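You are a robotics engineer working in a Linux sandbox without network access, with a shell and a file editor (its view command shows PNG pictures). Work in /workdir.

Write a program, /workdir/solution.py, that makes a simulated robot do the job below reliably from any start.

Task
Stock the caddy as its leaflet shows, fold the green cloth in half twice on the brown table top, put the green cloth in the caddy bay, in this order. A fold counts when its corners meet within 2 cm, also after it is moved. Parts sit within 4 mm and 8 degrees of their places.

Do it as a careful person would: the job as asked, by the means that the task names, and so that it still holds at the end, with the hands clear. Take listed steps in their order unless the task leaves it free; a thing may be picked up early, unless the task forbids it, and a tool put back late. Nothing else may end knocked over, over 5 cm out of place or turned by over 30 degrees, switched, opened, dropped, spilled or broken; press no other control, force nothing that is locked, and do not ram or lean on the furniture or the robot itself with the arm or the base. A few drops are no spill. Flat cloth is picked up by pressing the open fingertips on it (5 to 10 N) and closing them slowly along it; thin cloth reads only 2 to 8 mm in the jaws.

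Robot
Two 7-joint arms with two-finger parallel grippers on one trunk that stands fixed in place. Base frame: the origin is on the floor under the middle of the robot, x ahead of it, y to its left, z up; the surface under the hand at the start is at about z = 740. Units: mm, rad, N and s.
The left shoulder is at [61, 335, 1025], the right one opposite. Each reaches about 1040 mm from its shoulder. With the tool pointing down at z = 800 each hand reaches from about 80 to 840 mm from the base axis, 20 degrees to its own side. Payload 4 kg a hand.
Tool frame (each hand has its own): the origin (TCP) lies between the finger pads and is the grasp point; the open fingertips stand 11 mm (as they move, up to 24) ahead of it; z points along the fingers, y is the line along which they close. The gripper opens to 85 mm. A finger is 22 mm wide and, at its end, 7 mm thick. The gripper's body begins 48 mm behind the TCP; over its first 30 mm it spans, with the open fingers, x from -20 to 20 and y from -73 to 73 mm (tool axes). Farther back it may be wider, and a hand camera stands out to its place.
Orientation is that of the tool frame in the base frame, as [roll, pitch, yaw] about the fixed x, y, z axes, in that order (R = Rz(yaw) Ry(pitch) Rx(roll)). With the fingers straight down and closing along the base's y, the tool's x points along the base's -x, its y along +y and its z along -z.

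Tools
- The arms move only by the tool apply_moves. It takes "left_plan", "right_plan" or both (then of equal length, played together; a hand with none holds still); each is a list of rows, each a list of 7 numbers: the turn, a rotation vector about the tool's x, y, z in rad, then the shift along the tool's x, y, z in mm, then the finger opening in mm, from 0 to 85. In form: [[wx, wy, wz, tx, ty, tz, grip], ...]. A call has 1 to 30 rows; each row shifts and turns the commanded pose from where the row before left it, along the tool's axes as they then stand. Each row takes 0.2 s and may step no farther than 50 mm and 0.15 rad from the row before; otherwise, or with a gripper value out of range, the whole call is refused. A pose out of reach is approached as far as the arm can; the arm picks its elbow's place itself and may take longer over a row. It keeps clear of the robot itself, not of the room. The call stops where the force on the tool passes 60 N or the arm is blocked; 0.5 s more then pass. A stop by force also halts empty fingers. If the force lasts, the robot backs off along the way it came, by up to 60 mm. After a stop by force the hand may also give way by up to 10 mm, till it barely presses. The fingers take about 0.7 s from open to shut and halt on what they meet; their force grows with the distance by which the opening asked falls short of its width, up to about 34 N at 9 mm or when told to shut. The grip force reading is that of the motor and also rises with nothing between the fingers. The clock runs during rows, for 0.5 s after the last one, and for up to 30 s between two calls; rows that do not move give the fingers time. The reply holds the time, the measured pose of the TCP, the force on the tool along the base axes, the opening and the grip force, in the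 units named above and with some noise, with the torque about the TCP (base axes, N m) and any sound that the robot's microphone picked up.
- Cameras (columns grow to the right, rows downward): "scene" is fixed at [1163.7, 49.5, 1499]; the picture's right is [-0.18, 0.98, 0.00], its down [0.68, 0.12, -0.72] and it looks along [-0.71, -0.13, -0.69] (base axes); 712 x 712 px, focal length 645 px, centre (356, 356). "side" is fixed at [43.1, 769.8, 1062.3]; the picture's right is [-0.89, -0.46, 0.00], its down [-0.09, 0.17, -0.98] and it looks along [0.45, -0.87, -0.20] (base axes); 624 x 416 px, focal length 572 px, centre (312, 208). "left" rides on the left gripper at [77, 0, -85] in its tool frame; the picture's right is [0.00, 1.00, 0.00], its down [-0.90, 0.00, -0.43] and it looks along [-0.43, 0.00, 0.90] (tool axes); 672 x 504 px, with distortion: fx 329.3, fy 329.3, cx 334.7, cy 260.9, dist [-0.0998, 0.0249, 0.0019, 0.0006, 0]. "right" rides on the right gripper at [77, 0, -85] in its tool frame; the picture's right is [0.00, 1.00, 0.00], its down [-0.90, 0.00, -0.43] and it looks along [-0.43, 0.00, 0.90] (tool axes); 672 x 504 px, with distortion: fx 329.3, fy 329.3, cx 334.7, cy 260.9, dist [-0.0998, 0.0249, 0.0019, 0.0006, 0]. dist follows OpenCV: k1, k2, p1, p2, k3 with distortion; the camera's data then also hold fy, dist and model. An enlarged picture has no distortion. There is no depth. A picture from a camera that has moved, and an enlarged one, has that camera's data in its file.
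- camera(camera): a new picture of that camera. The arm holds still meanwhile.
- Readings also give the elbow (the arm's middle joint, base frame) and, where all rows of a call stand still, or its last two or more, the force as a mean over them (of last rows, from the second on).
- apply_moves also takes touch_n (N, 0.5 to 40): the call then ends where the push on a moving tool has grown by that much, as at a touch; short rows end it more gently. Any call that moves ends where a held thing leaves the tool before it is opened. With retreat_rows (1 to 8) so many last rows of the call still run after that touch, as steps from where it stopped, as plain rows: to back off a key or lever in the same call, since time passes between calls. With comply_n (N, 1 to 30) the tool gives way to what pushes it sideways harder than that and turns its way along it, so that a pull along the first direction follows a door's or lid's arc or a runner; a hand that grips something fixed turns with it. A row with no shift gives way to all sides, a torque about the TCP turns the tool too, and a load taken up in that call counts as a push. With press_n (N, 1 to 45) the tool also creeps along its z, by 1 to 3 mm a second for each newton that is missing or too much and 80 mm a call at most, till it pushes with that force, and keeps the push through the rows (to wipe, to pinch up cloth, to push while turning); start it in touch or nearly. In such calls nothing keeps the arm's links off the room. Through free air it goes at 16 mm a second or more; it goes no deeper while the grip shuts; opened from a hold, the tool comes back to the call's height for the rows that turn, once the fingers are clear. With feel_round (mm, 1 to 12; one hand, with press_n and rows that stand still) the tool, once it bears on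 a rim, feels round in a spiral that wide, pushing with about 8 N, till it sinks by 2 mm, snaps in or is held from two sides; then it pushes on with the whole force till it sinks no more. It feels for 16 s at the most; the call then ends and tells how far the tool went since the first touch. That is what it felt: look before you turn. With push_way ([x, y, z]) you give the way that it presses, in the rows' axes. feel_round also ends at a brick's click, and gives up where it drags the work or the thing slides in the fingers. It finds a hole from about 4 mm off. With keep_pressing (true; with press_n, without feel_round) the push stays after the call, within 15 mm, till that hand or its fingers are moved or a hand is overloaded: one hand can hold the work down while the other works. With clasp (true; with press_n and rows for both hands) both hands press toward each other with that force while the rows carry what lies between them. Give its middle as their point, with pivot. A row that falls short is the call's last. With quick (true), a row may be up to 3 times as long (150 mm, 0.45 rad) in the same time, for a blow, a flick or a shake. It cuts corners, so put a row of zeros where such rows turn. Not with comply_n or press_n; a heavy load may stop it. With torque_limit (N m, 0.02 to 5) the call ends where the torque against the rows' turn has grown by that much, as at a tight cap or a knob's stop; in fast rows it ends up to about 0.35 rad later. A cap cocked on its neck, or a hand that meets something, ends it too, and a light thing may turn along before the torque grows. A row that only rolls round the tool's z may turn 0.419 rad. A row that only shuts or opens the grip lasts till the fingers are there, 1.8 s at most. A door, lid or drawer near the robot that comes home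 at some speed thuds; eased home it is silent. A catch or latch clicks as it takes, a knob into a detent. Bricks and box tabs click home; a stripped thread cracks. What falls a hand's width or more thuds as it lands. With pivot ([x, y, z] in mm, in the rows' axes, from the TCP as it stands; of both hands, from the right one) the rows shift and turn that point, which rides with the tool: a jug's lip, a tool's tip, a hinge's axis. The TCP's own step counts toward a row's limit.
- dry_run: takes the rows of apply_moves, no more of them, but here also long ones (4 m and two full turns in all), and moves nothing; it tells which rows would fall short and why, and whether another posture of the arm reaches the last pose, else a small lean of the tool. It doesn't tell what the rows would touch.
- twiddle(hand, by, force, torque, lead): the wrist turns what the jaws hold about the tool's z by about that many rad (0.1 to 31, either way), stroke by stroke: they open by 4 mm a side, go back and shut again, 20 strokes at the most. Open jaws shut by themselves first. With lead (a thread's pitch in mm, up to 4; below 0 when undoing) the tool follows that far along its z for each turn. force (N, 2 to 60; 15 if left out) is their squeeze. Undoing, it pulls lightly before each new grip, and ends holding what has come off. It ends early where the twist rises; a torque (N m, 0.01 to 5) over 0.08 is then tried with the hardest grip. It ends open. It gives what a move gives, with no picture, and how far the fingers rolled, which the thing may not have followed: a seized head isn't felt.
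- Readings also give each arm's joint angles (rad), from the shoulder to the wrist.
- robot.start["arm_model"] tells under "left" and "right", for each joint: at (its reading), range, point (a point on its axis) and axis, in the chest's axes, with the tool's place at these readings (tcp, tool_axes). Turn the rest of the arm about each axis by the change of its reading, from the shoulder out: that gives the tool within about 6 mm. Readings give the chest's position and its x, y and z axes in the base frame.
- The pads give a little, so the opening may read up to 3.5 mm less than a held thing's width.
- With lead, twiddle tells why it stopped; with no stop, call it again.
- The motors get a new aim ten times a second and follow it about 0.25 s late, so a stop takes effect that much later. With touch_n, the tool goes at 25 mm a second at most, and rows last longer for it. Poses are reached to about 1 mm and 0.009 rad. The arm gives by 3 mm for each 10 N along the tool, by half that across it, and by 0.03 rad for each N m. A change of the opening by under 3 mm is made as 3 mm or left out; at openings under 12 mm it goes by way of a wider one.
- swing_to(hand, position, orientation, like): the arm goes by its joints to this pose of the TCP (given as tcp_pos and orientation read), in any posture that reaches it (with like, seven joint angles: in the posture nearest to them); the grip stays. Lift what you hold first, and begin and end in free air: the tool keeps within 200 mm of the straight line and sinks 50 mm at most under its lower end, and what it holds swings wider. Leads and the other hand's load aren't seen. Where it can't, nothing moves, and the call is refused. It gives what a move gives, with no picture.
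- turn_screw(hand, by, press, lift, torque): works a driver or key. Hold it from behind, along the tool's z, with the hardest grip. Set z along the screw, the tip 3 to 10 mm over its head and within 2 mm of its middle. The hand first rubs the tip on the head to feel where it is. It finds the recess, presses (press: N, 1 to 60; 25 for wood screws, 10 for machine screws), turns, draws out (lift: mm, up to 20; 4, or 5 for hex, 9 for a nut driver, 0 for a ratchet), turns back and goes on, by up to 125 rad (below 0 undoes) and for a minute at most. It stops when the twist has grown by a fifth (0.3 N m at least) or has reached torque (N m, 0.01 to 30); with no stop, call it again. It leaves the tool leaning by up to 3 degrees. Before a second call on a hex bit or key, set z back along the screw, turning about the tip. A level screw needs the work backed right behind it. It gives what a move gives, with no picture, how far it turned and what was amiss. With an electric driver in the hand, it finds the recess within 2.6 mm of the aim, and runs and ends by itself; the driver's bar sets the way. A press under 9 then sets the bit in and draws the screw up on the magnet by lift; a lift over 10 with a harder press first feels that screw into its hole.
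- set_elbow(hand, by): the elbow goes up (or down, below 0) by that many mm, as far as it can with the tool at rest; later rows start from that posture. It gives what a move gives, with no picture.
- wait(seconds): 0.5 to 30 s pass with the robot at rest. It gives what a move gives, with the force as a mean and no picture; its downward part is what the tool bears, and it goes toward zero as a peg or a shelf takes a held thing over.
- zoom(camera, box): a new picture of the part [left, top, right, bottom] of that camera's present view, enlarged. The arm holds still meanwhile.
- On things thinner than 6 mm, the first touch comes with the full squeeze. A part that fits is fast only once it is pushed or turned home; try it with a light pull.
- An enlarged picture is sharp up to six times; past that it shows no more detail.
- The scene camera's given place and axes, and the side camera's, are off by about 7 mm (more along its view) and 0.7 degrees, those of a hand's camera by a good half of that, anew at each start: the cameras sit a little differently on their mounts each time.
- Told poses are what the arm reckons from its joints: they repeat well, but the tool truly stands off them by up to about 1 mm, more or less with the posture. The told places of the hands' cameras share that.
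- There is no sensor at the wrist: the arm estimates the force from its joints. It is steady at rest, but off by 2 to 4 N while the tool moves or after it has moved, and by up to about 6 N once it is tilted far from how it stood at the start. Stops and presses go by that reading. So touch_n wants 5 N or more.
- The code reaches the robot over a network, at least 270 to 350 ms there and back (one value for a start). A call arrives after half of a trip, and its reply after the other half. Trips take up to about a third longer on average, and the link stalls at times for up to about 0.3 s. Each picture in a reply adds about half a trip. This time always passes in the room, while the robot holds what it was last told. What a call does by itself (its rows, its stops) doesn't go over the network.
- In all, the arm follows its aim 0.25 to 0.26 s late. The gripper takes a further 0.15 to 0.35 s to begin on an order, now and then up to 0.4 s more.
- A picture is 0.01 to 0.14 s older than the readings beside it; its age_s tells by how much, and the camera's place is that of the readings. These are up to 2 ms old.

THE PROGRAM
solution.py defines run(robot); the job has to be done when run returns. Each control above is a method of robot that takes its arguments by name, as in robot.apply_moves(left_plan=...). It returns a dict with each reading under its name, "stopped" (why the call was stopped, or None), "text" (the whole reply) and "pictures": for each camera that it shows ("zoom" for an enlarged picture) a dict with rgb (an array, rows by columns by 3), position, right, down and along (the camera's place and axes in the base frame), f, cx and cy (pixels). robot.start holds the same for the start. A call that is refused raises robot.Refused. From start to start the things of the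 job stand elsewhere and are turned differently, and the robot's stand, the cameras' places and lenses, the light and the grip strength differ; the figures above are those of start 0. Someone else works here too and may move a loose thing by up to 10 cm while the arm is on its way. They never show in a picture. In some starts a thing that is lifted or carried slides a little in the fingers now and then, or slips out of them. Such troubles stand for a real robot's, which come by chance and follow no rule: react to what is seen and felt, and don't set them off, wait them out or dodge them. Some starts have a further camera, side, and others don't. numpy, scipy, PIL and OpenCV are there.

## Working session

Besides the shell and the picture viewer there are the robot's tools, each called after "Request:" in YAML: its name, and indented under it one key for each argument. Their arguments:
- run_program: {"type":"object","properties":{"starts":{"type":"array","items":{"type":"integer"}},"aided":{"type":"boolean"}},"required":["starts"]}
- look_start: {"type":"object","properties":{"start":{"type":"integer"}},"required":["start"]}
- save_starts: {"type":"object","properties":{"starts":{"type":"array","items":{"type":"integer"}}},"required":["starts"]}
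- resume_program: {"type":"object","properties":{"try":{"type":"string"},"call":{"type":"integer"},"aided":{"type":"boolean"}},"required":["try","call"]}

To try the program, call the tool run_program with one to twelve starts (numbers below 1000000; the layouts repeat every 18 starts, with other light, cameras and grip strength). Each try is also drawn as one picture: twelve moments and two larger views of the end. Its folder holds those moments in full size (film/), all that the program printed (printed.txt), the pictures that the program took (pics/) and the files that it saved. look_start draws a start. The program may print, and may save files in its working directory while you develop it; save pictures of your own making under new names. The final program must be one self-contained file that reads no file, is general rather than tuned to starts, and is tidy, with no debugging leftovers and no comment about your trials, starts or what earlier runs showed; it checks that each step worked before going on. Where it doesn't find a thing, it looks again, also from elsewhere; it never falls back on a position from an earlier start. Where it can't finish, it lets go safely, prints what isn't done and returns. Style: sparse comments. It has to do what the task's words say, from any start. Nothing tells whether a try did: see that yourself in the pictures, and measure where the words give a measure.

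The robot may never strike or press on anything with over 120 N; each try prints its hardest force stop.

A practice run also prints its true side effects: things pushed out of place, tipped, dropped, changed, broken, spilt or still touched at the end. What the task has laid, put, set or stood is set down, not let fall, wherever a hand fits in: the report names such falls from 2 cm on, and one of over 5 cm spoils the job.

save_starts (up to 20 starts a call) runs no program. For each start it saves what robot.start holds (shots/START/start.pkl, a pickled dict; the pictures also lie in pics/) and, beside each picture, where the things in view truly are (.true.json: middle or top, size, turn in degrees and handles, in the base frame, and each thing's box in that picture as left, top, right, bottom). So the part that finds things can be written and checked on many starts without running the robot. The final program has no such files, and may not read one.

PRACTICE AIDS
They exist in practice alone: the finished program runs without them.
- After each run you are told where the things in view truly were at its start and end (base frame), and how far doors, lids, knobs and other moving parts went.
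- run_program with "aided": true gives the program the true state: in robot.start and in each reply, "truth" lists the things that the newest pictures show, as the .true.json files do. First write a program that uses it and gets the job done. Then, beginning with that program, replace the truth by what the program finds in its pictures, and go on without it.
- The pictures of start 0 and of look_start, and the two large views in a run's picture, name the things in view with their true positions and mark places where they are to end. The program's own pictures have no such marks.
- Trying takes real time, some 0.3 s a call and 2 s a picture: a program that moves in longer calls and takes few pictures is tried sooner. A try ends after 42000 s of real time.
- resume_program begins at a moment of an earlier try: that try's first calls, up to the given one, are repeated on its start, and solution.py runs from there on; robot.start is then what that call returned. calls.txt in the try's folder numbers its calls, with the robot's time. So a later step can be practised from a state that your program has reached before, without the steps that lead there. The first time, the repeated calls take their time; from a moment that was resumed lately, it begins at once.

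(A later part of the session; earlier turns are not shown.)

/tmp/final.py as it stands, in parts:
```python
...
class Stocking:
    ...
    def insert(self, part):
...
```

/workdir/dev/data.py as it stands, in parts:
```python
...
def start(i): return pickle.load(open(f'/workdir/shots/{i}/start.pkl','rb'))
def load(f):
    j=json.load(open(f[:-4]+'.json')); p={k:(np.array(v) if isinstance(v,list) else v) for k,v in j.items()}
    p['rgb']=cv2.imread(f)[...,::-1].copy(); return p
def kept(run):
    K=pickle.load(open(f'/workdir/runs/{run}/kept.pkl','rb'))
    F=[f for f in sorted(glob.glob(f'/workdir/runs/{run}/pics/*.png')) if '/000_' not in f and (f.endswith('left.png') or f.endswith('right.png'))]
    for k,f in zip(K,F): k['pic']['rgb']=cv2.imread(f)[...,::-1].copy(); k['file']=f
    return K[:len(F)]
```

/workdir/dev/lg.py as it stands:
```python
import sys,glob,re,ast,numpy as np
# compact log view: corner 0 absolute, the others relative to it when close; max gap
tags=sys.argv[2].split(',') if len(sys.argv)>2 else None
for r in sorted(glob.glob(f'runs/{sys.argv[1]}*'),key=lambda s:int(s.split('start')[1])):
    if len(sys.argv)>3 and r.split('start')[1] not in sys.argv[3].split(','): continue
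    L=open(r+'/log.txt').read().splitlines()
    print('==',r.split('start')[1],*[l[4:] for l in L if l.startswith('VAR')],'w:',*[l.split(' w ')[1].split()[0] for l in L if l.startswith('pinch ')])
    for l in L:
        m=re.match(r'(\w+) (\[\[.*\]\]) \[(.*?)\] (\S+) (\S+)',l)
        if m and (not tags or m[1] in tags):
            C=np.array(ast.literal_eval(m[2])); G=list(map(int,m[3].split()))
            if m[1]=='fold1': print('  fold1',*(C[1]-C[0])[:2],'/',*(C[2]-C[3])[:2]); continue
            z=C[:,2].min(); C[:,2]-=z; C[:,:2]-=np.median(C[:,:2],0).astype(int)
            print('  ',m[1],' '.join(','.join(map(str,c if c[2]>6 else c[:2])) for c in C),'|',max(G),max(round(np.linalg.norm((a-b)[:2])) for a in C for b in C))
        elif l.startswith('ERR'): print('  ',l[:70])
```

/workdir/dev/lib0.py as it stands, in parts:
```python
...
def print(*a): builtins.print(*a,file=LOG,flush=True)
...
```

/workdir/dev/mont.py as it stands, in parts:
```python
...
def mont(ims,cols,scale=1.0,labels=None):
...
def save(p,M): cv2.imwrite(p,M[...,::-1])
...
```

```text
truly, at the end (base frame, mm): blue caddy middle [521.0, -358.0, 773.0], turned -84.0 degrees; filler tub middle [388.0, -313.0, 767.0], turned -49.0 degrees; roller sleeve middle [395.0, -379.0, 800.0], turned -110.0 degrees; stain bottle middle [401.0, -435.0, 779.0], turned -17.0 degrees; green cloth middle [563.0, -358.0, 753.0], its own corners [[632.0, -269.0, 747.0], [623.0, -276.0, 754.0], [618.0, -261.0, 747.0], [615.0, -263.0, 749.0]], 27% lying open; brown table top top [680.0, 175.0, 740.0], turned -90.0 degrees; caddy bay top [556.0, -354.0, 746.0], turned -84.0 degrees; white mailer front wall middle [404.0, 520.0, 741.0], turned to 0.0 degrees (shut 90.0, open 0.0); white mailer right front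 ear middle [405.0, 410.0, 741.0], turned to -0.0 degrees (shut 90.0, open 0.0); white mailer middle [490.0, 520.0, 741.0], turned -90.0 degrees; white mailer right outer wall middle [490.0, 402.0, 741.0], turned to -0.0 degrees (shut 90.0, open 0.0); white mailer left front ear middle [405.0, 630.0, 741.0], turned to -0.0 degrees (shut 90.0, open 0.0); white mailer right wall top middle [490.0, 369.0, 741.0], turned to 0.0 degrees (shut 90.0, open 0.0); white mailer right inner wall middle [490.0, 337.0, 741.0], turned to 0.0 degrees (shut 90.0, open 0.0); white mailer left outer wall middle [490.0, 638.0, 741.0], turned to -0.0 degrees (shut 90.0, open 0.0); white mailer back wall middle [576.0, 520.0, 741.0], turned to -0.0 degrees (shut 90.0, open 0.0)
truly, parts that move: white mailer right inner wall turns from 90 (shut) to 0 (open) degrees: 0 at the start, 0 to 0 on the way, 0 at the end; white mailer right wall top turns from 90 (shut) to 0 (open) degrees: 0 at the start, 0 to 0 on the way, 0 at the end; white mailer front wall turns from 90 (shut) to 0 (open) degrees: 0 at the start, 0 to 0 on the way, 0 at the end; white mailer right front ear turns from 90 (shut) to 0 (open) degrees: -0 at the start, -0 to -0 on the way, -0 at the end; white mailer right outer wall turns from 90 (shut) to 0 (open) degrees: -0 at the start, -0 to -0 on the way, -0 at the end; white mailer left outer wall turns from 90 (shut) to 0 (open) degrees: -0 at the start, -0 to -0 on the way, -0 at the end; white mailer back wall turns from 90 (shut) to 0 (open) degrees: -0 at the start, -0 to -0 on the way, -0 at the end; white mailer right back ear turns from 90 (shut) to 0 (open) degrees: 0 at the start, 0 to 0 on the way, 0 at the end

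start 223: the program ran to its end; ended at 300 s after 140 calls; force stops 0; side effects: none; picture: runs/025_start223/film.png
truly, at the start (base frame, mm): blue caddy middle [538.0, -224.0, 773.0], turned -89.0 degrees; filler tub middle [614.0, -35.0, 761.0], turned -85.0 degrees; roller sleeve middle [734.0, -25.0, 778.0], turned 23.0 degrees; stain bottle middle [514.0, -86.0, 773.0], turned -84.0 degrees; green cloth middle [545.0, 197.0, 741.0], its own corners [[389.0, 3.0, 741.0], [694.0, 12.0, 741.0], [691.0, 377.0, 741.0], [386.0, 368.0, 741.0]], 100% lying open; brown table top top [680.0, 325.0, 740.0], turned -90.0 degrees; caddy bay top [573.0, -223.0, 746.0], turned -89.0 degrees
truly, at the end (base frame, mm): blue caddy middle [538.0, -224.0, 773.0], turned -89.0 degrees; filler tub middle [410.0, -167.0, 767.0], turned -137.0 degrees; roller sleeve middle [410.0, -233.0, 800.0], turned 25.0 degrees; stain bottle middle [412.0, -290.0, 779.0], turned -104.0 degrees; green cloth middle [574.0, -231.0, 752.0], its own corners [[658.0, -143.0, 747.0], [646.0, -146.0, 751.0], [646.0, -148.0, 747.0], [639.0, -149.0, 749.0]], 27% lying open; brown table top top [680.0, 325.0, 740.0], turned -90.0 degrees; white mailer right front ear middle [405.0, 560.0, 741.0], turned to -0.0 degrees (shut 90.0, open 0.0); white mailer right inner wall middle [490.0, 487.0, 741.0], turned to 0.0 degrees (shut 90.0, open 0.0); white mailer right wall top middle [490.0, 519.0, 741.0], turned to 0.0 degrees (shut 90.0, open 0.0); white mailer right outer wall middle [490.0, 552.0, 741.0], turned to -0.0 degrees (shut 90.0, open 0.0); white mailer front wall middle [404.0, 670.0, 741.0], turned to 0.0 degrees (shut 90.0, open 0.0); white mailer right back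 ear middle [575.0, 560.0, 741.0], turned to 0.0 degrees (shut 90.0, open 0.0); white mailer middle [490.0, 670.0, 741.0], turned -90.0 degrees; white mailer back wall middle [576.0, 670.0, 741.0], turned to -0.0 degrees (shut 90.0, open 0.0); white mailer right lid wing middle [661.0, 571.0, 741.0], turned to 0.0 degrees (shut 90.0, open 0.0); white mailer left outer wall middle [490.0, 788.0, 741.0], turned to -0.0 degrees (shut 90.0, open 0.0)
truly, parts that move: white mailer right front ear turns from 90 (shut) to 0 (open) degrees: -0 at the start, -0 to -0 on the way, -0 at the end; white mailer right inner wall turns from 90 (shut) to 0 (open) degrees: 0 at the start, 0 to 0 on the way, 0 at the end; white mailer right wall top turns from 90 (shut) to 0 (open) degrees: 0 at the start, 0 to 0 on the way, 0 at the end; white mailer right outer wall turns from 90 (shut) to 0 (open) degrees: -0 at the start, -0 to -0 on the way, -0 at the end; white mailer front wall turns from 90 (shut) to 0 (open) degrees: 0 at the start, 0 to 0 on the way, 0 at the end; white mailer right back ear turns from 90 (shut) to 0 (open) degrees: 0 at the start, 0 to 0 on the way, 0 at the end; white mailer back wall turns from 90 (shut) to 0 (open) degrees: -0 at the start, -0 to -0 on the way, -0 at the end; white mailer right lid wing turns from 90 (shut) to 0 (open) degrees: 0 at the start, 0 to 0 on the way, 0 at the end

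start 224: the program ran to its end; ended at 306 s after 146 calls; force stops 0; side effects: none; picture: runs/025_start224/film.png
truly, at the start (base frame, mm): blue caddy middle [557.0, -333.0, 773.0], turned -90.0 degrees; filler tub middle [455.0, -171.0, 761.0], turned -71.0 degrees; roller sleeve middle [569.0, -161.0, 778.0], turned -18.0 degrees; stain bottle middle [690.0, -114.0, 773.0], turned -45.0 degrees; green cloth middle [534.0, 130.0, 741.0], its own corners [[397.0, -77.0, 741.0], [700.0, -40.0, 741.0], [663.0, 323.0, 741.0], [361.0, 286.0, 741.0]], 100% lying open; brown table top top [680.0, 225.0, 740.0], turned -90.0 degrees; caddy bay top [592.0, -333.0, 746.0], turned -90.0 degrees; leaflet middle [844.0, -114.0, 873.0], turned -90.0 degrees
truly, at the end (base frame, mm): blue caddy middle [557.0, -333.0, 773.0], turned -90.0 degrees; filler tub middle [429.0, -272.0, 767.0], turned -100.0 degrees; roller sleeve middle [429.0, -339.0, 800.0], turned -33.0 degrees; stain bottle middle [429.0, -396.0, 779.0], turned -90.0 degrees; green cloth middle [604.0, -342.0, 753.0], its own corners [[710.0, -300.0, 761.0], [681.0, -263.0, 765.0], [669.0, -256.0, 749.0], [661.0, -254.0, 748.0]], 27% lying open; brown table top top [680.0, 225.0, 740.0], turned -90.0 degrees; caddy bay top [592.0, -333.0, 746.0], turned -90.0 degrees; white mailer right front ear middle [405.0, 460.0, 741.0], turned to -0.0 degrees (shut 90.0, open 0.0); white mailer front wall middle [404.0, 570.0, 741.0], turned to 0.0 degrees (shut 90.0, open 0.0); white mailer right outer wall middle [490.0, 452.0, 741.0], turned to -0.0 degrees (shut 90.0, open 0.0); white mailer right wall top middle [490.0, 419.0, 741.0], turned to 0.0 degrees (shut 90.0, open 0.0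); white mailer middle [490.0, 570.0, 741.0], turned -90.0 degrees; white mailer right inner wall middle [490.0, 387.0, 741.0], turned to 0.0 degrees (shut 90.0, open 0.0); white mailer right back ear middle [574.0, 460.0, 741.0], turned to 0.0 degrees (shut 90.0, open 0.0); white mailer left front ear middle [405.0, 680.0, 741.0], turned to -0.0 degrees (shut 90.0, open 0.0); white mailer back wall middle [576.0, 570.0, 741.0], turned to -0.0 degrees (shut 90.0, open 0.0)
truly, parts that move: white mailer right front ear turns from 90 (shut) to 0 (open) degrees: -0 at the start, -0 to -0 on the way, -0 at the end; white mailer front wall turns from 90 (shut) to 0 (open) degrees: 0 at the start, 0 to 0 on the way, 0 at the end; white mailer right outer wall turns from 90 (shut) to 0 (open) degrees: -0 at the start, -0 to -0 on the way, -0 at the end; white mailer right wall top turns from 90 (shut) to 0 (open) degrees: 0 at the start, 0 to 0 on the way, 0 at the end; white mailer right inner wall turns from 90 (shut) to 0 (open) degrees: 0 at the start, 0 to 0 on the way, 0 at the end; white mailer right back ear turns from 90 (shut) to 0 (open) degrees: 0 at the start, 0 to 0 on the way, 0 at the end; white mailer left front ear turns from 90 (shut) to 0 (open) degrees: -0 at the start, -0 to -0 on the way, -0 at the end; white mailer back wall turns from 90 (shut) to 0 (open) degrees: -0 at the start, -0 to -0 on the way, -0 at the end

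start 225: the program ran to its end; ended at 290 s after 138 calls; force stops 0; side effects: none; picture: runs/025_start225/film.png
truly, at the start (base frame, mm): blue caddy middle [604.0, -321.0, 773.0], turned -92.0 degrees; filler tub middle [782.0, -122.0, 761.0], turned 38.0 degrees; roller sleeve middle [479.0, -118.0, 778.0], turned 3.0 degrees; stain bottle middle [594.0, -117.0, 773.0], turned 131.0 degrees; green cloth middle [594.0, 123.0, 741.0], its own corners [[485.0, -100.0, 741.0], [780.0, -24.0, 741.0], [697.0, 331.0, 741.0], [402.0, 255.0, 741.0]], 100% lying open; brown table top top [730.0, 225.0, 740.0], turned -90.0 degrees; caddy bay top [639.0, -322.0, 746.0], turned -92.0 degrees
truly, at the end (base frame, mm): blue caddy middle [604.0, -321.0, 773.0], turned -92.0 degrees; filler tub middle [479.0, -257.0, 767.0], turned -8.0 degrees; roller sleeve middle [477.0, -324.0, 800.0], turned -28.0 degrees; stain bottle middle [474.0, -379.0, 779.0], turned -155.0 degrees; green cloth middle [646.0, -324.0, 755.0], its own corners [[726.0, -244.0, 747.0], [719.0, -252.0, 753.0], [712.0, -234.0, 747.0], [706.0, -235.0, 749.0]], 26% lying open; brown table top top [730.0, 225.0, 740.0], turned -90.0 degrees; caddy bay top [639.0, -322.0, 746.0], turned -92.0 degrees; white mailer right front ear middle [455.0, 460.0, 741.0], turned to -0.0 degrees (shut 90.0, open 0.0); white mailer front wall middle [454.0, 570.0, 741.0], turned to 0.0 degrees (shut 90.0, open 0.0); white mailer right outer wall middle [540.0, 452.0, 741.0], turned to -0.0 degrees (shut 90.0, open 0.0); white mailer right wall top middle [540.0, 419.0, 741.0], turned to 0.0 degrees (shut 90.0, open 0.0); white mailer middle [540.0, 570.0, 741.0], turned -90.0 degrees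; white mailer right inner wall middle [540.0, 387.0, 741.0], turned to 0.0 degrees (shut 90.0, open 0.0); white mailer left front ear middle [455.0, 680.0, 741.0], turned to -0.0 degrees (shut 90.0, open 0.0); white mailer back wall middle [626.0, 570.0, 741.0], turned to -0.0 degrees (shut 90.0, open 0.0); white mailer left outer wall middle [540.0, 688.0, 741.0], turned to -0.0 degrees (shut 90.0, open 0.0)
truly, parts that move: white mailer right front ear turns from 90 (shut) to 0 (open) degrees: -0 at the start, -0 to -0 on the way, -0 at the end; white mailer front wall turns from 90 (shut) to 0 (open) degrees: 0 at the start, 0 to 0 on the way, 0 at the end; white mailer right outer wall turns from 90 (shut) to 0 (open) degrees: -0 at the start, -0 to -0 on the way, -0 at the end; white mailer right wall top turns from 90 (shut) to 0 (open) degrees: 0 at the start, 0 to 0 on the way, 0 at the end; white mailer right inner wall turns from 90 (shut) to 0 (open) degrees: 0 at the start, 0 to 0 on the way, 0 at the end; white mailer left front ear turns from 90 (shut) to 0 (open) degrees: -0 at the start, -0 to -0 on the way, -0 at the end; white mailer right back ear turns from 90 (shut) to 0 (open) degrees: 0 at the start, 0 to 0 on the way, 0 at the end; white mailer back wall turns from 90 (shut) to 0 (open) degrees: -0 at the start, -0 to -0 on the way, -0 at the end

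start 226: the program ran to its end; ended at 287 s after 138 calls; force stops 0; side effects: none; picture: runs/025_start226/film.png
truly, at the start (base frame, mm): blue caddy middle [553.0, -318.0, 773.0], turned -89.0 degrees; filler tub middle [372.0, -129.0, 761.0], turned 5.0 degrees; roller sleeve middle [582.0, -113.0, 778.0], turned -75.0 degrees; stain bottle middle [433.0, -138.0, 773.0], turned -106.0 degrees; green cloth middle [544.0, 156.0, 741.0], its own corners [[371.0, -24.0, 741.0], [676.0, -41.0, 741.0], [705.0, 323.0, 741.0], [400.0, 340.0, 741.0]], 100% lying open; brown table top top [680.0, 225.0, 740.0], turned -90.0 degrees; caddy bay top [588.0, -318.0, 746.0], turned -89.0 degrees; white mailer right inner wall middle [490.0, 387.0, 741.0], turned to 0.0 degrees (shut 90.0, open 0.0)
truly, at the end (base frame, mm): blue caddy middle [553.0, -318.0, 773.0], turned -89.0 degrees; filler tub middle [423.0, -262.0, 767.0], turned -46.0 degrees; roller sleeve middle [425.0, -328.0, 800.0], turned -103.0 degrees; stain bottle middle [427.0, -384.0, 779.0], turned -44.0 degrees; green cloth middle [587.0, -327.0, 751.0], its own corners [[672.0, -244.0, 747.0], [659.0, -246.0, 751.0], [660.0, -241.0, 747.0], [656.0, -242.0, 749.0]], 28% lying open; brown table top top [680.0, 225.0, 740.0], turned -90.0 degrees; caddy bay top [588.0, -318.0, 746.0], turned -89.0 degrees; white mailer right front ear middle [405.0, 460.0, 741.0], turned to -0.0 degrees (shut 90.0, open 0.0); white mailer front wall middle [404.0, 570.0, 741.0], turned to 0.0 degrees (shut 90.0, open 0.0); white mailer right outer wall middle [490.0, 452.0, 741.0], turned to -0.0 degrees (shut 90.0, open 0.0); white mailer right wall top middle [490.0, 419.0, 741.0],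 turned to 0.0 degrees (shut 90.0, open 0.0); white mailer middle [490.0, 570.0, 741.0], turned -90.0 degrees; white mailer right inner wall middle [490.0, 387.0, 741.0], turned to 0.0 degrees (shut 90.0, open 0.0); white mailer right back ear middle [574.0, 460.0, 741.0], turned to 0.0 degrees (shut 90.0, open 0.0); white mailer left front ear middle [405.0, 680.0, 741.0], turned to -0.0 degrees (shut 90.0, open 0.0); white mailer back wall middle [576.0, 570.0, 741.0], turned to -0.0 degrees (shut 90.0, open 0.0)
truly, parts that move: white mailer right inner wall turns from 90 (shut) to 0 (open) degrees: 0 at the start, 0 to 0 on the way, 0 at the end; white mailer right front ear turns from 90 (shut) to 0 (open) degrees: -0 at the start, -0 to -0 on the way, -0 at the end; white mailer front wall turns from 90 (shut) to 0 (open) degrees: 0 at the start, 0 to 0 on the way, 0 at the end; white mailer right outer wall turns from 90 (shut) to 0 (open) degrees: -0 at the start, -0 to -0 on the way, -0 at the end; white mailer right wall top turns from 90 (shut) to 0 (open) degrees: 0 at the start, 0 to 0 on the way, 0 at the end; white mailer right back ear turns from 90 (shut) to 0 (open) degrees: 0 at the start, 0 to 0 on the way, 0 at the end; white mailer left front ear turns from 90 (shut) to 0 (open) degrees: -0 at the start, -0 to -0 on the way, -0 at the end; white mailer back wall turns from 90 (shut) to 0 (open) degrees: -0 at the start, -0 to -0 on the way, -0 at the end

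start 227: the program ran to its end; ended at 295 s after 138 calls; force stops 0; side effects: none; picture: runs/025_start227/film.png
truly, at the start (base frame, mm): blue caddy middle [550.0, -361.0, 773.0], turned -89.0 degrees; filler tub middle [467.0, -205.0, 761.0], turned -88.0 degrees; roller sleeve middle [606.0, -198.0, 778.0], turned -101.0 degrees; stain bottle middle [400.0, -214.0, 773.0], turned 140.0 degrees; green cloth middle [550.0, 95.0, 741.0], its own corners [[424.0, -119.0, 741.0], [724.0, -66.0, 741.0], [670.0, 294.0, 741.0], [369.0, 242.0, 741.0]], 100% lying open; brown table top top [680.0, 175.0, 740.0], turned -90.0 degrees; caddy bay top [585.0, -360.0, 746.0], turned -89.0 degrees; white mailer right inner wall middle [490.0, 337.0, 741.0], turned to 0.0 degrees (shut 90.0, open 0.0); white mailer right wall top middle [490.0, 369.0, 741.0], turned to 0.0 degrees (shut 90.0, open 0.0)
truly, at the end (base frame, mm): blue caddy middle [550.0, -361.0, 773.0], turned -89.0 degrees; filler tub middle [421.0, -304.0, 767.0], turned -155.0 degrees; roller sleeve middle [423.0, -369.0, 800.0], turned -113.0 degrees; stain bottle middle [424.0, -426.0, 779.0], turned 164.0 degrees; green cloth middle [593.0, -369.0, 756.0], its own corners [[667.0, -282.0, 747.0], [658.0, -290.0, 753.0], [657.0, -281.0, 747.0], [653.0, -282.0, 749.0]], 24% lying open; brown table top top [680.0, 175.0, 740.0], turned -90.0 degrees; caddy bay top [585.0, -360.0, 746.0], turned -89.0 degrees; white mailer front wall middle [404.0, 520.0, 741.0], turned to 0.0 degrees (shut 90.0, open 0.0); white mailer right front ear middle [405.0, 410.0, 741.0], turned to -0.0 degrees (shut 90.0, open 0.0); white mailer middle [490.0, 520.0, 741.0], turned -90.0 degrees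; white mailer right outer wall middle [490.0, 402.0, 741.0], turned to -0.0 degrees (shut 90.0, open 0.0); white mailer left front ear middle [405.0, 630.0, 741.0], turned to -0.0 degrees (shut 90.0, open 0.0); white mailer right wall top middle [490.0, 369.0, 741.0], turned to 0.0 degrees (shut 90.0, open 0.0); white mailer right inner wall middle [490.0, 337.0, 741.0], turned to 0.0 degrees (shut 90.0, open 0.0); white mailer right back ear middle [575.0, 410.0, 741.0], turned to 0.0 degrees (shut 90.0, open 0.0)
truly, parts that move: white mailer right inner wall turns from 90 (shut) to 0 (open) degrees: 0 at the start, 0 to 0 on the way, 0 at the end; white mailer right wall top turns from 90 (shut) to 0 (open) degrees: 0 at the start, 0 to 0 on the way, 0 at the end; white mailer front wall turns from 90 (shut) to 0 (open) degrees: 0 at the start, 0 to 0 on the way, 0 at the end; white mailer right front ear turns from 90 (shut) to 0 (open) degrees: -0 at the start, -0 to -0 on the way, -0 at the end; white mailer right outer wall turns from 90 (shut) to 0 (open) degrees: -0 at the start, -0 to -0 on the way, -0 at the end; white mailer left front ear turns from 90 (shut) to 0 (open) degrees: -0 at the start, -0 to -0 on the way, -0 at the end; white mailer left outer wall turns from 90 (shut) to 0 (open) degrees: -0 at the start, -0 to -0 on the way, -0 at the end; white mailer back wall turns from 90 (shut) to 0 (open) degrees: -0 at the start, -0 to -0 on the way, -0 at the end
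```

```bash
cd /workdir; python3 dev/lg.py 025 fold1,fold2,pushed,clamped,hung,over,laid,bay; grep -H -A3 -E 'SHORT|MISHAP' runs/025_*/log.txt | cut -c1-330 | head -50
```

```text
== 216 w: 2.5 2.5 4.5
  fold1 6 8 / 4 6
   clamped -33,-183,15 -28,-176,11 33,181 29,176 | 370 370
   fold2 -2,6 0,1,9 4,-1 1,-7 | 13 13
   pushed -1,5 -2,1,9 5,-1 2,-7 | 13 12
   clamped -6,4,8 0,1,14 2,-1 1,-7 | 14 13
   hung 3,6,10 6,2,7 -9,-1 -3,-7 | 17 15
   over 8,-3,10 1,-5,7 0,12 -4,2 | 20 17
   laid 11,1,19 3,-5,19 -5,15 -3,-2,11 | 29 22
   bay 9,2 2,-4 -1,1 -7,-1 | 16 16
== 217 w: 2.7 3.1 6.3
  fold1 4 9 / 3 4
   clamped -32,-183,13 -29,-175,11 32,180 29,176 | 369 369
   fold2 -6,5 -2,2,7 5,-1 2,-5 | 13 13
   pushed -3,4 -3,2,11 6,-1 3,-6 | 13 12
   clamped -7,5,9 -1,3,13 2,-2 1,-7 | 16 14
   hung 4,5,12 7,2,9 -7,-2 -3,-6 | 18 15
   over 4,-2,12 2,-9,8 -1,7 -6,2 | 18 16
   laid 8,-1,18 4,-6,18 -3,13 -3,0,7 | 27 20
   bay 6,5 3,-1 -3,1 -7,-1 | 14 14
== 218 w: 2.3 2.3 8.1
  fold1 5 9 / 4 7
   clamped -32,-182,16 -27,-175,12 32,183 28,176 | 371 371
   fold2 -2,2 1,-2 3,3 -1,-4 | 8 8
   pushed 1,4 0,0,8 2,1 -1,-7 | 11 11
   clamped 0,6,8 4,1,13 1,0 0,-6 | 13 12
   hung 2,5 6,1 -8,0 -1,-6 | 14 14
   over 6,-2 -1,-4 2,9 -4,2 | 13 13
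   laid 11,-1,17 0,-14,17 -1,17 0,1,13 | 35 31
   bay 10,-3 -1,-5 1,2 -4,2 | 15 15
== 219 w: 2.9 2.0 5.6
  fold1 4 8 / 3 6
   clamped -30,-184,15 -26,-176,11 30,182 27,176 | 371 371
   fold2 -6,-1 -2,0,7 5,7 2,0 | 14 14
   pushed -4,1,9 -3,-1,15 6,6 3,0 | 19 11
   ERR Mishap('the right hand fell short of a pose') Traceback (most rece
== 220 w: 2.3 2.7 4.6
  fold1 5 8 / 3 5
   clamped -31,-183,15 -27,-176,11 31,182 28,176 | 371 370
   fold2 -1,5 1,1 2,-1 -1,-7 | 12 12
   pushed 0,4 0,1,9 3,0 0,-8 | 13 12
   clamped -3,5,12 1,1,15 0,-1 0,-6 | 15 11
   hung 3,4,9 5,1 -10,-1 -3,-7 | 17 15
   over 6,-3,9 0,-5 1,9 -5,2 | 16 14
   laid 8,-1,22 3,-6,18 -6,21 -3,1,15 | 34 28
   bay 9,-1 2,-7 -1,2 -7,0 | 16 16
== 221 w: 3.6 3.2 7.6
  fold1 6 8 / 4 6
   clamped -31,-183,15 -26,-176,11 30,183 26,177 | 371 371
   fold2 -1,6 1,0 2,1 -2,-5 | 11 11
   pushed 0,5 0,0,9 3,1 0,-5 | 10 10
   clamped 0,6,11 2,0,13 0,0 -1,-6 | 13 12
   hung 3,6 5,1 -11,-1 -2,-5 | 17 16
   over 7,-2 -1,-4 1,11 -3,2 | 16 15
   laid 11,0,15 1,-6,15 -3,16 -1,0,12 | 27 22
   bay 10,-2 -1,-5 1,2 -5,1 | 15 15
== 222 w: 3.9 3.9 8.1
  fold1 5 8 / 3 5
   clamped -30,-184,16 -26,-177,11 30,181 27,176 | 370 370
   fold2 -3,0 1,-3 4,6 0,1 | 11 9
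   pushed -1,4 0,-2,9 2,3 0,-3 | 10 7
   clamped 0,6,8 2,-2,11 0,2 -1,-4 | 12 10
   hung 0,6 4,-1 -9,2 0,-3 | 13 13
   over 7,-1 -2,-5 2,8 -1,0 | 14 14
   laid 15,-2,16 -4,-15,24 -16,24 5,2,12 | 47 41
   bay 12,-3 3,-10,7 -2,5 -5,3 | 18 18
== 223 w: 3.3 3.3 4.4
  fold1 5 10 / 4 5
   clamped -31,-184,15 -27,-175,11 31,181 27,176 | 371 370
   fold2 -1,10 -2,2 7,-2 2,-8 | 18 18
   pushed -1,7 -5,1,10 6,-1,8 2,-8,9 | 18 15
   clamped -5,10 -3,2,11 5,-1 3,-8 | 20 20
   hung -1,9,11 6,2,12 -2,-2 1,-9 | 19 18
   over 10,-2,13 2,-5,11 -1,6 -8,2 | 21 18
   laid 10,5,14 4,-10,19 -4,4 -6,-5 | 25 19
   bay 12,4 0,1 0,-1 -7,-2 | 20 20
== 224 w: 2.4 2.4 4.8
  fold1 4 9 / 4 6
   clamped -29,-184,16 -25,-176,12 29,182 25,176 | 371 371
   fold2 -8,-1 -3,1 7,3 3,-4 | 16 16
   pushed -5,-1 -4,2,9 9,4 5,-3 | 16 15
   pushed -5,-2 -5,2,8 8,4 5,-3 | 15 14
   clamped -6,1 -5,3 6,-1 6,-7 | 15 15
   hung -7,2,10 2,5,14 -1,-1 3,-7 | 16 13
   over 32,-13 1,-6,63 0,11,46 -8,5,50 | 71 44
   laid 46,-18 1,2,32 -1,20 -2,-3,17 | 61 60
   bay 35,-41,13 6,-4,17 -6,3 -14,5 | 68 67
== 225 w: 2.4 2.4 3.1
  fold1 5 7 / 3 6
   clamped -33,-183,15 -28,-176,12 32,182 29,176 | 371 371
   fold2 -1,0 5,0 2,4 -1,-2 | 7 7
   pushed 0,4 2,2,12 0,-2 -4,-8 | 15 13
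   clamped 4,8,11 6,3,12 -3,-3 -3,-8 | 18 17
   hung 7,7 8,3 -8,-2 -6,-8 | 20 20
   over 7,-7 1,-8 -1,9 -8,7 | 21 21
   laid 11,-3,14 3,-12,16 -13,22 -3,3,11 | 41 38
   bay 11,-5 4,-13 -3,5 -9,4 | 22 22
== 226 w: 2.7 2.3 8.0
  fold1 5 8 / 4 5
   clamped -30,-183,16 -26,-176,12 31,182 27,177 | 370 370
   fold2 -2,4 0,-2 5,2 1,-3 | 8 8
   pushed -1,7 -2,0,9 3,1 1,-5 | 13 12
   clamped -3,8,8 0,-1,14 1,1 0,-5 | 14 13
   hung 2,8,8 5,0 -10,0 -2,-5 | 16 15
   over 9,-1,7 -1,-5 1,8 -3,0 | 14 13
   laid 13,0,17 2,-5,18 -4,14 -2,-1,13 | 28 22
   bay 13,-1 0,-3 1,2 -3,1 | 16 16
== 227 w: 2.3 2.6 5.9
  fold1 6 8 / 3 6
   clamped -33,-184,16 -27,-176,11 31,181 28,175 | 371 371
   fold2 -7,1 1,-1 2,5 -1,-1 | 10 10
   pushed -3,4 1,-1,9 1,1 -1,-5 | 9 9
   clamped -1,6,9 4,0,11 0,0 0,-5 | 12 11
   hung 1,7 4,1 -12,0 -1,-4 | 16 16
   over 8,-1 0,-4 1,12 -2,1 | 16 16
   laid 8,2,12 1,-9,13 -4,12 -1,-3,12 | 25 22
   bay 10,0 1,-8 0,1 -4,0 | 14 14
runs/025_start219/log.txt:SHORT [357.9 207.3 755.9   4.8  -1.1  -0.1   0.    0. ] time_s: 263.4
runs/025_start219/log.txt-left_tcp_pos: [382.3, 480.8, 1019.0]
runs/025_start219/log.txt-left_orientation: [-3.138, 0.002, -0.002]
runs/025_start219/log.txt-left_contact_force: [0.3, -0.7, -0.4]
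--
runs/025_start219/log.txt:MISHAP the right hand fell short of a pose
runs/025_start219/log.txt:SHORT [331.7 201.6 813.2   4.8  -0.7  -0.1   0.   61. ] time_s: 268.8
runs/025_start219/log.txt-left_tcp_pos: [381.2, 480.3, 1019.6]
runs/025_start219/log.txt-left_orientation: [-3.138, 0.002, -0.002]
runs/025_start219/log.txt-left_contact_force: [0.2, 0.1, -0.1]
--
runs/025_start220/log.txt:MISHAP a move was stopped: stopped in row 16 (right hand): the held thing left the tool; the commanded pose is now the measured one
runs/025_start220/log.txt-  caddy [-0.3 -0.   0. ]
runs/025_start220/log.txt-    flat roller [0. 0. 1.] 0.94 1.6
runs/025_start220/log.txt-    flat stain  [0. 0. 1.] 0.62 1.32
```

```bash
cd /workdir && sed -n '/STEP lay/,$p' runs/025_start219/log.txt | cut -c1-260 | grep -v '^left_' | head -70; echo; sed -n '/STEP lay/,$p' runs/025_start224/log.txt | cut -c1-260; tail -30 runs/025_start219/calls.txt | cut -c1-200
```

```text
STEP lay it in the bay t 228.9 wall 1592
seen 4 26872 [-12.2 235.7 159.3 241.3 185.3 400.6  24.9 408.7]
  overhang -23.2 -0.17
  slide [-49.2  -0.   -0. ] z 755.2 [-0.8  0.2  3.4]
  slid [ 1.  -0.4 -0.4] [ 2.2 -0.9  6.9]
pushed [[352, 259, 741], [353, 257, 747], [362, 264, 732], [359, 258, 736]] [ 6  8  9 19 14 13] 774.0 0.26 t 242.1 wall 1729
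seen 4 27442 [-40.4 237.3 125.  261.  129.6 425.4 -30.6 409.4]
  overhang 25.5 -0.0
  unmoved 3400 0.9683309 0.0
SHORT [357.9 207.3 755.9   4.8  -1.1  -0.1   0.    0. ] time_s: 263.4
right_tcp_pos: [367.9, 207.1, 736.1]
right_orientation: [2.026, -0.056, 1.691]
right_contact_force: [22.9, 8.8, -28.2]
right_mean force: [22.96, 8.93, -28.21]
right_moment: [0.58, -0.36, 0.46]
right_grip_width: 36.0
right_finger_force: 35.1
right_joint angles: [1.669, 1.23, 0.262, 1.599, 1.459, 0.864, -1.255]
right_elbow: [27.0, 66.0, 1162.9]
right joints allow a turn about the tool's z of: [0.175, -4.189]
chest position: [1.1, 0.3, 1024.9]
chest axes: [[1.0, 0.0, -0.0008], [0.0, 1.0, -0.0004], [0.0008, 0.0004, 1.0]]
MISHAP the right hand fell short of a pose
SHORT [331.7 201.6 813.2   4.8  -0.7  -0.1   0.   61. ] time_s: 268.8
right_tcp_pos: [322.1, 202.6, 833.5]
right_orientation: [2.475, -0.026, 1.657]
right_contact_force: [0.1, 0.9, 3.4]
right_moment: [-0.16, 0.06, -0.03]
right_grip_width: 60.8
right_finger_force: 0.2
right_joint angles: [1.384, 0.82, -0.072, 1.599, 1.033, 0.838, -0.55]
right_elbow: [122.0, -29.0, 1312.1]
right joints allow a turn about the tool's z of: [1.92, -3.665]
chest position: [-0.1, -0.0, 1024.7]
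chest axes: [[1.0, 0.0, 0.0], [0.0, 1.0, 0.0], [0.0, 0.0, 1.0]]
ERR Mishap('the right hand fell short of a pose') Traceback (most recent call last):
  File "solution.py", line 1241, in retried
    return step(left_over)
  File "solution.py", line 1409, in take_pile
    tip = self.clamp(sheet, point, self.turn, skew)
  File "solution.py", line 1353, in clamp
    arm.go(*[lower_finger(2, 743 - 0.7 * max(grip - 30, 0), 0.45, grip) for grip in range(78, 11, -6)],
    ~~~~~~^^^^^^^^^^^^^^^^^^^^^^^^^^^^^^^^^^^^^^^^^^^^^^^^^^^^^^^^^^^^^^^^^^^^^^^^^^^^^^^^^^^^^^^^^^^^^
           dict(tip=tip, grip=0), rest=5)
           ^^^^^^^^^^^^^^^^^^^^^^^^^^^^^^
  File "solution.py", line 658, in go
    return self.rig.go({self: waypoints}, **options)
           ~~~~~~~~~~~^^^^^^^^^^^^^^^^^^^^^^^^^^^^^^
  File "solution.py", line 780, in go
    raise Mishap(f'the {arm.name} hand fell short of a pose')
<run_path>.Mishap: the right hand fell short of a pose

During handling of the above exception, another exception occurred:

Traceback (most recent call last):
  File "solution.py", line 1470, in run
    step()
    ~~~~^^
  File "solution.py", line 1417, in stow
    tip, skew = self.retried(self.take_pile)
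                ~~~~~~~~~~~~^^^^^^^^^^^^^^^^
  File "solution.py", line 1246, in retried
    self.rig.withdraw()
    ~~~~~~~~~~~~~~~~~^^
  File "solution.py", line 738, in withdraw
    self.right.withdraw()
    ~~~~~~~~~~~~~~~~~~~^^
  File "solution.py", line 716, in withdraw
    self.go(dict(by=-40 * self.axes[:, 2], lean=0.8 * lean), dict(by=60 * Z, lean=0.6 * lean), step=20)
    ~~~~~~~^^^^^^^^^^^^^^^^^^^^^^^^^^^^^^^^^^^^^^^^^^^^^^^^^^^^^^^^^^^^^^^^^^^^^^^^^^^^^^^^^^^^^^^^^^^^

STEP lay it in the bay t 224.3 wall 1511
seen 4 26571 [-13.5 238.6 156.1 240.4 183.4 397.9  20.6 409.9]
  overhang -21.8 -0.18
  slide [-47.8  -0.6  -0. ] z 755.3 [-1.8 -0.2  5.5]
  slid [ 0.9 -0.4  0.2] [ 1.8 -0.2  4.2]
pushed [[298, 172, 734], [299, 175, 742], [312, 177, 733], [308, 170, 737]] [ 9  9 11 16 15 11] 774.0 0.26 t 237.8 wall 1634
seen 4 27222 [-36.5 237.8 122.6 257.9 130.  422.7 -32.6 410.2]
  overhang 32.4 -0.01
  slide [6.4 0.1 0. ] z 755.4 [-1.3  0.5  3.8]
  slid [-0.4 -0.8 -0.4] [-4.   0.2  5.6]
pushed [[303, 171, 735], [303, 175, 742], [316, 177, 734], [313, 170, 738]] [ 8  9 10 15 14 12] 773.0 0.25 t 249.8 wall 1739
seen 4 27469 [-32.7 235.3 127.6 258.6 133.9 422.8 -28.9 410.8]
  overhang 29.6 -0.01
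  unmoved 3074 0.81352705 0.0
  jaws 4.0 39.5 [ 2.9 -1.8  7.9] [ 0.9 -0.3  1.7] [-27.9 411.6 -26.8 413.6 -15.9 409.4 -16.  403.4] [ -1.5 360.8 745.5]
clamped [[301, 177, 744], [302, 179, 750], [313, 175, 744], [313, 169, 748]] [ 6  7 15 13 12 15] 774.0 0.25 t 271.6 wall 1856
hung [[439, 150, 982], [448, 153, 986], [445, 147, 972], [449, 141, 975]] [10  8 15 16 12 16] 986.0 0.1 t 278.0 wall 1963
  caddy [-0.5  0.8  0. ]
over [[685, -477, 926], [654, -470, 989], [653, -453, 972], [645, -459, 976]] [71 11 67 24 61 19] 989.0 0.11 t 286.6 wall 2104
laid [[710, -304, 765], [665, -284, 797], [663, -266, 768], [662, -289, 782]] [59 27 53 34 61 16] 797.0 0.25 t 293.4 wall 2191
  force [ 1.8 -0.9  5.4]
bay [[710, -300, 761], [681, -263, 765], [669, -256, 749], [661, -254, 748]] [47  8 68 21 61 28] 780.0 0.27 t 298.4 wall 2250
inbay 27654 1.0 [-89.1 -96.1   8. ] [122.9  77.1   8. ]
104 224.7 s apply_moves
105 226.7 s apply_moves
106 228.9 s apply_moves
107 229.2 s camera
108 230.9 s apply_moves
109 231.3 s camera
110 233.5 s apply_moves
111 235.1 s apply_moves
112 236.5 s apply_moves
113 239.4 s apply_moves
114 240.4 s apply_moves
115 242.1 s apply_moves
116 244.0 s apply_moves
117 244.3 s camera
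118 247.4 s apply_moves
119 252.0 s apply_moves
120 252.3 s camera
121 257.0 s apply_moves
122 258.4 s apply_moves
123 258.8 s camera
124 263.4 s apply_moves
125 263.7 s camera
126 264.2 s camera
127 266.6 s apply_moves
128 268.8 s apply_moves
129 269.1 s camera
130 269.6 s camera
131 271.2 s apply_moves
132 273.4 s apply_moves
133 277.8 s apply_moves
```

```bash
cd /workdir && ls runs/025_start219 runs/025_start219/pics | tail -40; cat dev/data.py dev/mont.py; python3 - <<'E'
import pickle,numpy as np
np.set_printoptions(precision=2,suppress=True,linewidth=200)
s=pickle.load(open('shots/3/start.pkl','rb'))
print(s['arm_model']['right'])
K=pickle.load(open('runs/025_start219/kept.pkl','rb'))
for k in K[-4:]: print(k['hand'],k['pos'],k['axes'].T.ravel(),k['time'])
E
```

```text
074_left.json
074_left.png
077_left.json
077_left.png
079_left.json
079_left.png
084_left.json
084_left.png
085_right.json
085_right.png
101_left.json
101_left.png
103_left.json
103_left.png
107_right.json
107_right.png
110_right.json
110_right.png
113_right.json
113_right.png
125_right.json
125_right.png
132_left.json
132_left.png
134_left.json
134_left.png
144_left.json
144_left.png
147_right.json
147_right.png
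151_right.json
151_right.png
153_scene.json
153_scene.png
154_side.json
154_side.png
157_scene.json
157_scene.png
158_side.json
158_side.png
import json,glob,pickle,numpy as np,cv2,sys,os
np.set_printoptions(precision=2,suppress=True,linewidth=200)
sys.path.insert(0,'/workdir/dev')
from mont import mont,save
def src(*names):
    g={}
    for f in sorted(glob.glob('/workdir/src/[a-y]_*.py')):
        if not names or os.path.basename(f)[0] in names: exec(compile(open(f).read(),f,'exec'),g)
    return g
def truth(i):
    T={}
    for f in sorted(glob.glob(f'/workdir/shots/{i}/pics/*.true.json')):
        for t in json.load(open(f))['things']: T[t['name']]=t
    return T
def start(i): return pickle.load(open(f'/workdir/shots/{i}/start.pkl','rb'))
def load(f):
    j=json.load(open(f[:-4]+'.json')); p={k:(np.array(v) if isinstance(v,list) else v) for k,v in j.items()}
    p['rgb']=cv2.imread(f)[...,::-1].copy(); return p
def kept(run):
    K=pickle.load(open(f'/workdir/runs/{run}/kept.pkl','rb'))
    F=[f for f in sorted(glob.glob(f'/workdir/runs/{run}/pics/*.png')) if '/000_' not in f and (f.endswith('left.png') or f.endswith('right.png'))]
    for k,f in zip(K,F): k['pic']['rgb']=cv2.imread(f)[...,::-1].copy(); k['file']=f
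    return K[:len(F)]
import pickle,sys,numpy as np,cv2
def mont(ims,cols,scale=1.0,labels=None):
    ims=[cv2.resize(i,None,fx=scale,fy=scale,interpolation=cv2.INTER_AREA) if scale!=1 else i.copy() for i in ims]
    h=max(i.shape[0] for i in ims);w=max(i.shape[1] for i in ims)
    rows=(len(ims)+cols-1)//cols
    M=np.zeros((rows*h,cols*w,3),np.uint8)
    for k,i in enumerate(ims):
        i=np.ascontiguousarray(i)
        if labels: cv2.putText(i,str(labels[k]),(5,22),0,0.7,(255,255,0),2)
        M[k//cols*h:k//cols*h+i.shape[0],k%cols*w:k%cols*w+i.shape[1]]=i
    return M
def save(p,M): cv2.imwrite(p,M[...,::-1])
if __name__=='__main__':
    for a,rng in enumerate([range(0,9),range(9,18)]):
        S=[pickle.load(open(f'shots/{i}/start.pkl','rb')) for i in rng]
        save(f'dev/scene{a}.png',mont([s['pictures']['scene']['rgb'] for s in S],3,0.8,list(rng)))
{'at': [0.44995, 0.72658, 1.14354, 1.31179, -0.65206, 1.49575, -2.51118], 'range': [[-3.05433, 3.05433], [-2.19911, 2.19911], [-3.05433, 3.05433], [0.03491, 2.53073], [-3.05433, 3.05433], [-2.04204, 2.04204], [-3.05433, 3.05433]], 'point': [[60.0, -330.0, -128.4], [62.3, -334.8, 0.0], [191.0, -279.8, 157.2], [319.6, -214.7, 310.6], [490.2, -333.0, 291.2], [575.6, -395.1, 283.3], [575.8, -394.9, 115.9]], 'axis': [[0.0, 0.0, 1.0], [-0.435, 0.9004, 0.0], [-0.5982, -0.289, -0.7475], [0.4323, 0.6691, -0.6046], [-0.8055, 0.5879, 0.0747], [0.5896, 0.8077, 0.0006], [-0.0006, -0.0003, 1.0]], 'slides': [False, False, False, False, False, False, False], 'tcp': [575.9, -394.9, -26.2], 'tool_axes': [[-1.0, 0.0001, -0.0006], [0.0001, 1.0, 0.0003], [0.0006, 0.0003, -1.0]]}
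left [459.6 172.7 974.2] [ 1. -0. -0. -0. -1. -0. -0.  0. -1.] 230.9
left [410.1 171.9 974.7] [ 1.  0.  0.  0. -1. -0.  0.  0. -1.] 244.0
right [351.4 210.2 927.3] [ 0.  1.  0.  1. -0.  0.  0.  0. -1.] 252.0
right [385.7 208.7 746.8] [-0.11  0.99  0.05  0.43 -0.    0.9   0.9   0.12 -0.43] 258.4
```

```bash
cd /workdir && python3 - <<'E'
import sys; sys.path.insert(0,'dev')
from data import *
r='runs/025_start219/pics/'
ims=[load(r+f)['rgb'] for f in ('151_right.png','153_scene.png','154_side.png')]
ims[1]=cv2.resize(ims[1][100:400,250:650],None,fx=1.68,fy=1.68)
save('dev/a.png',mont(ims,3,0.85))
E
```

```text
(no output)
```

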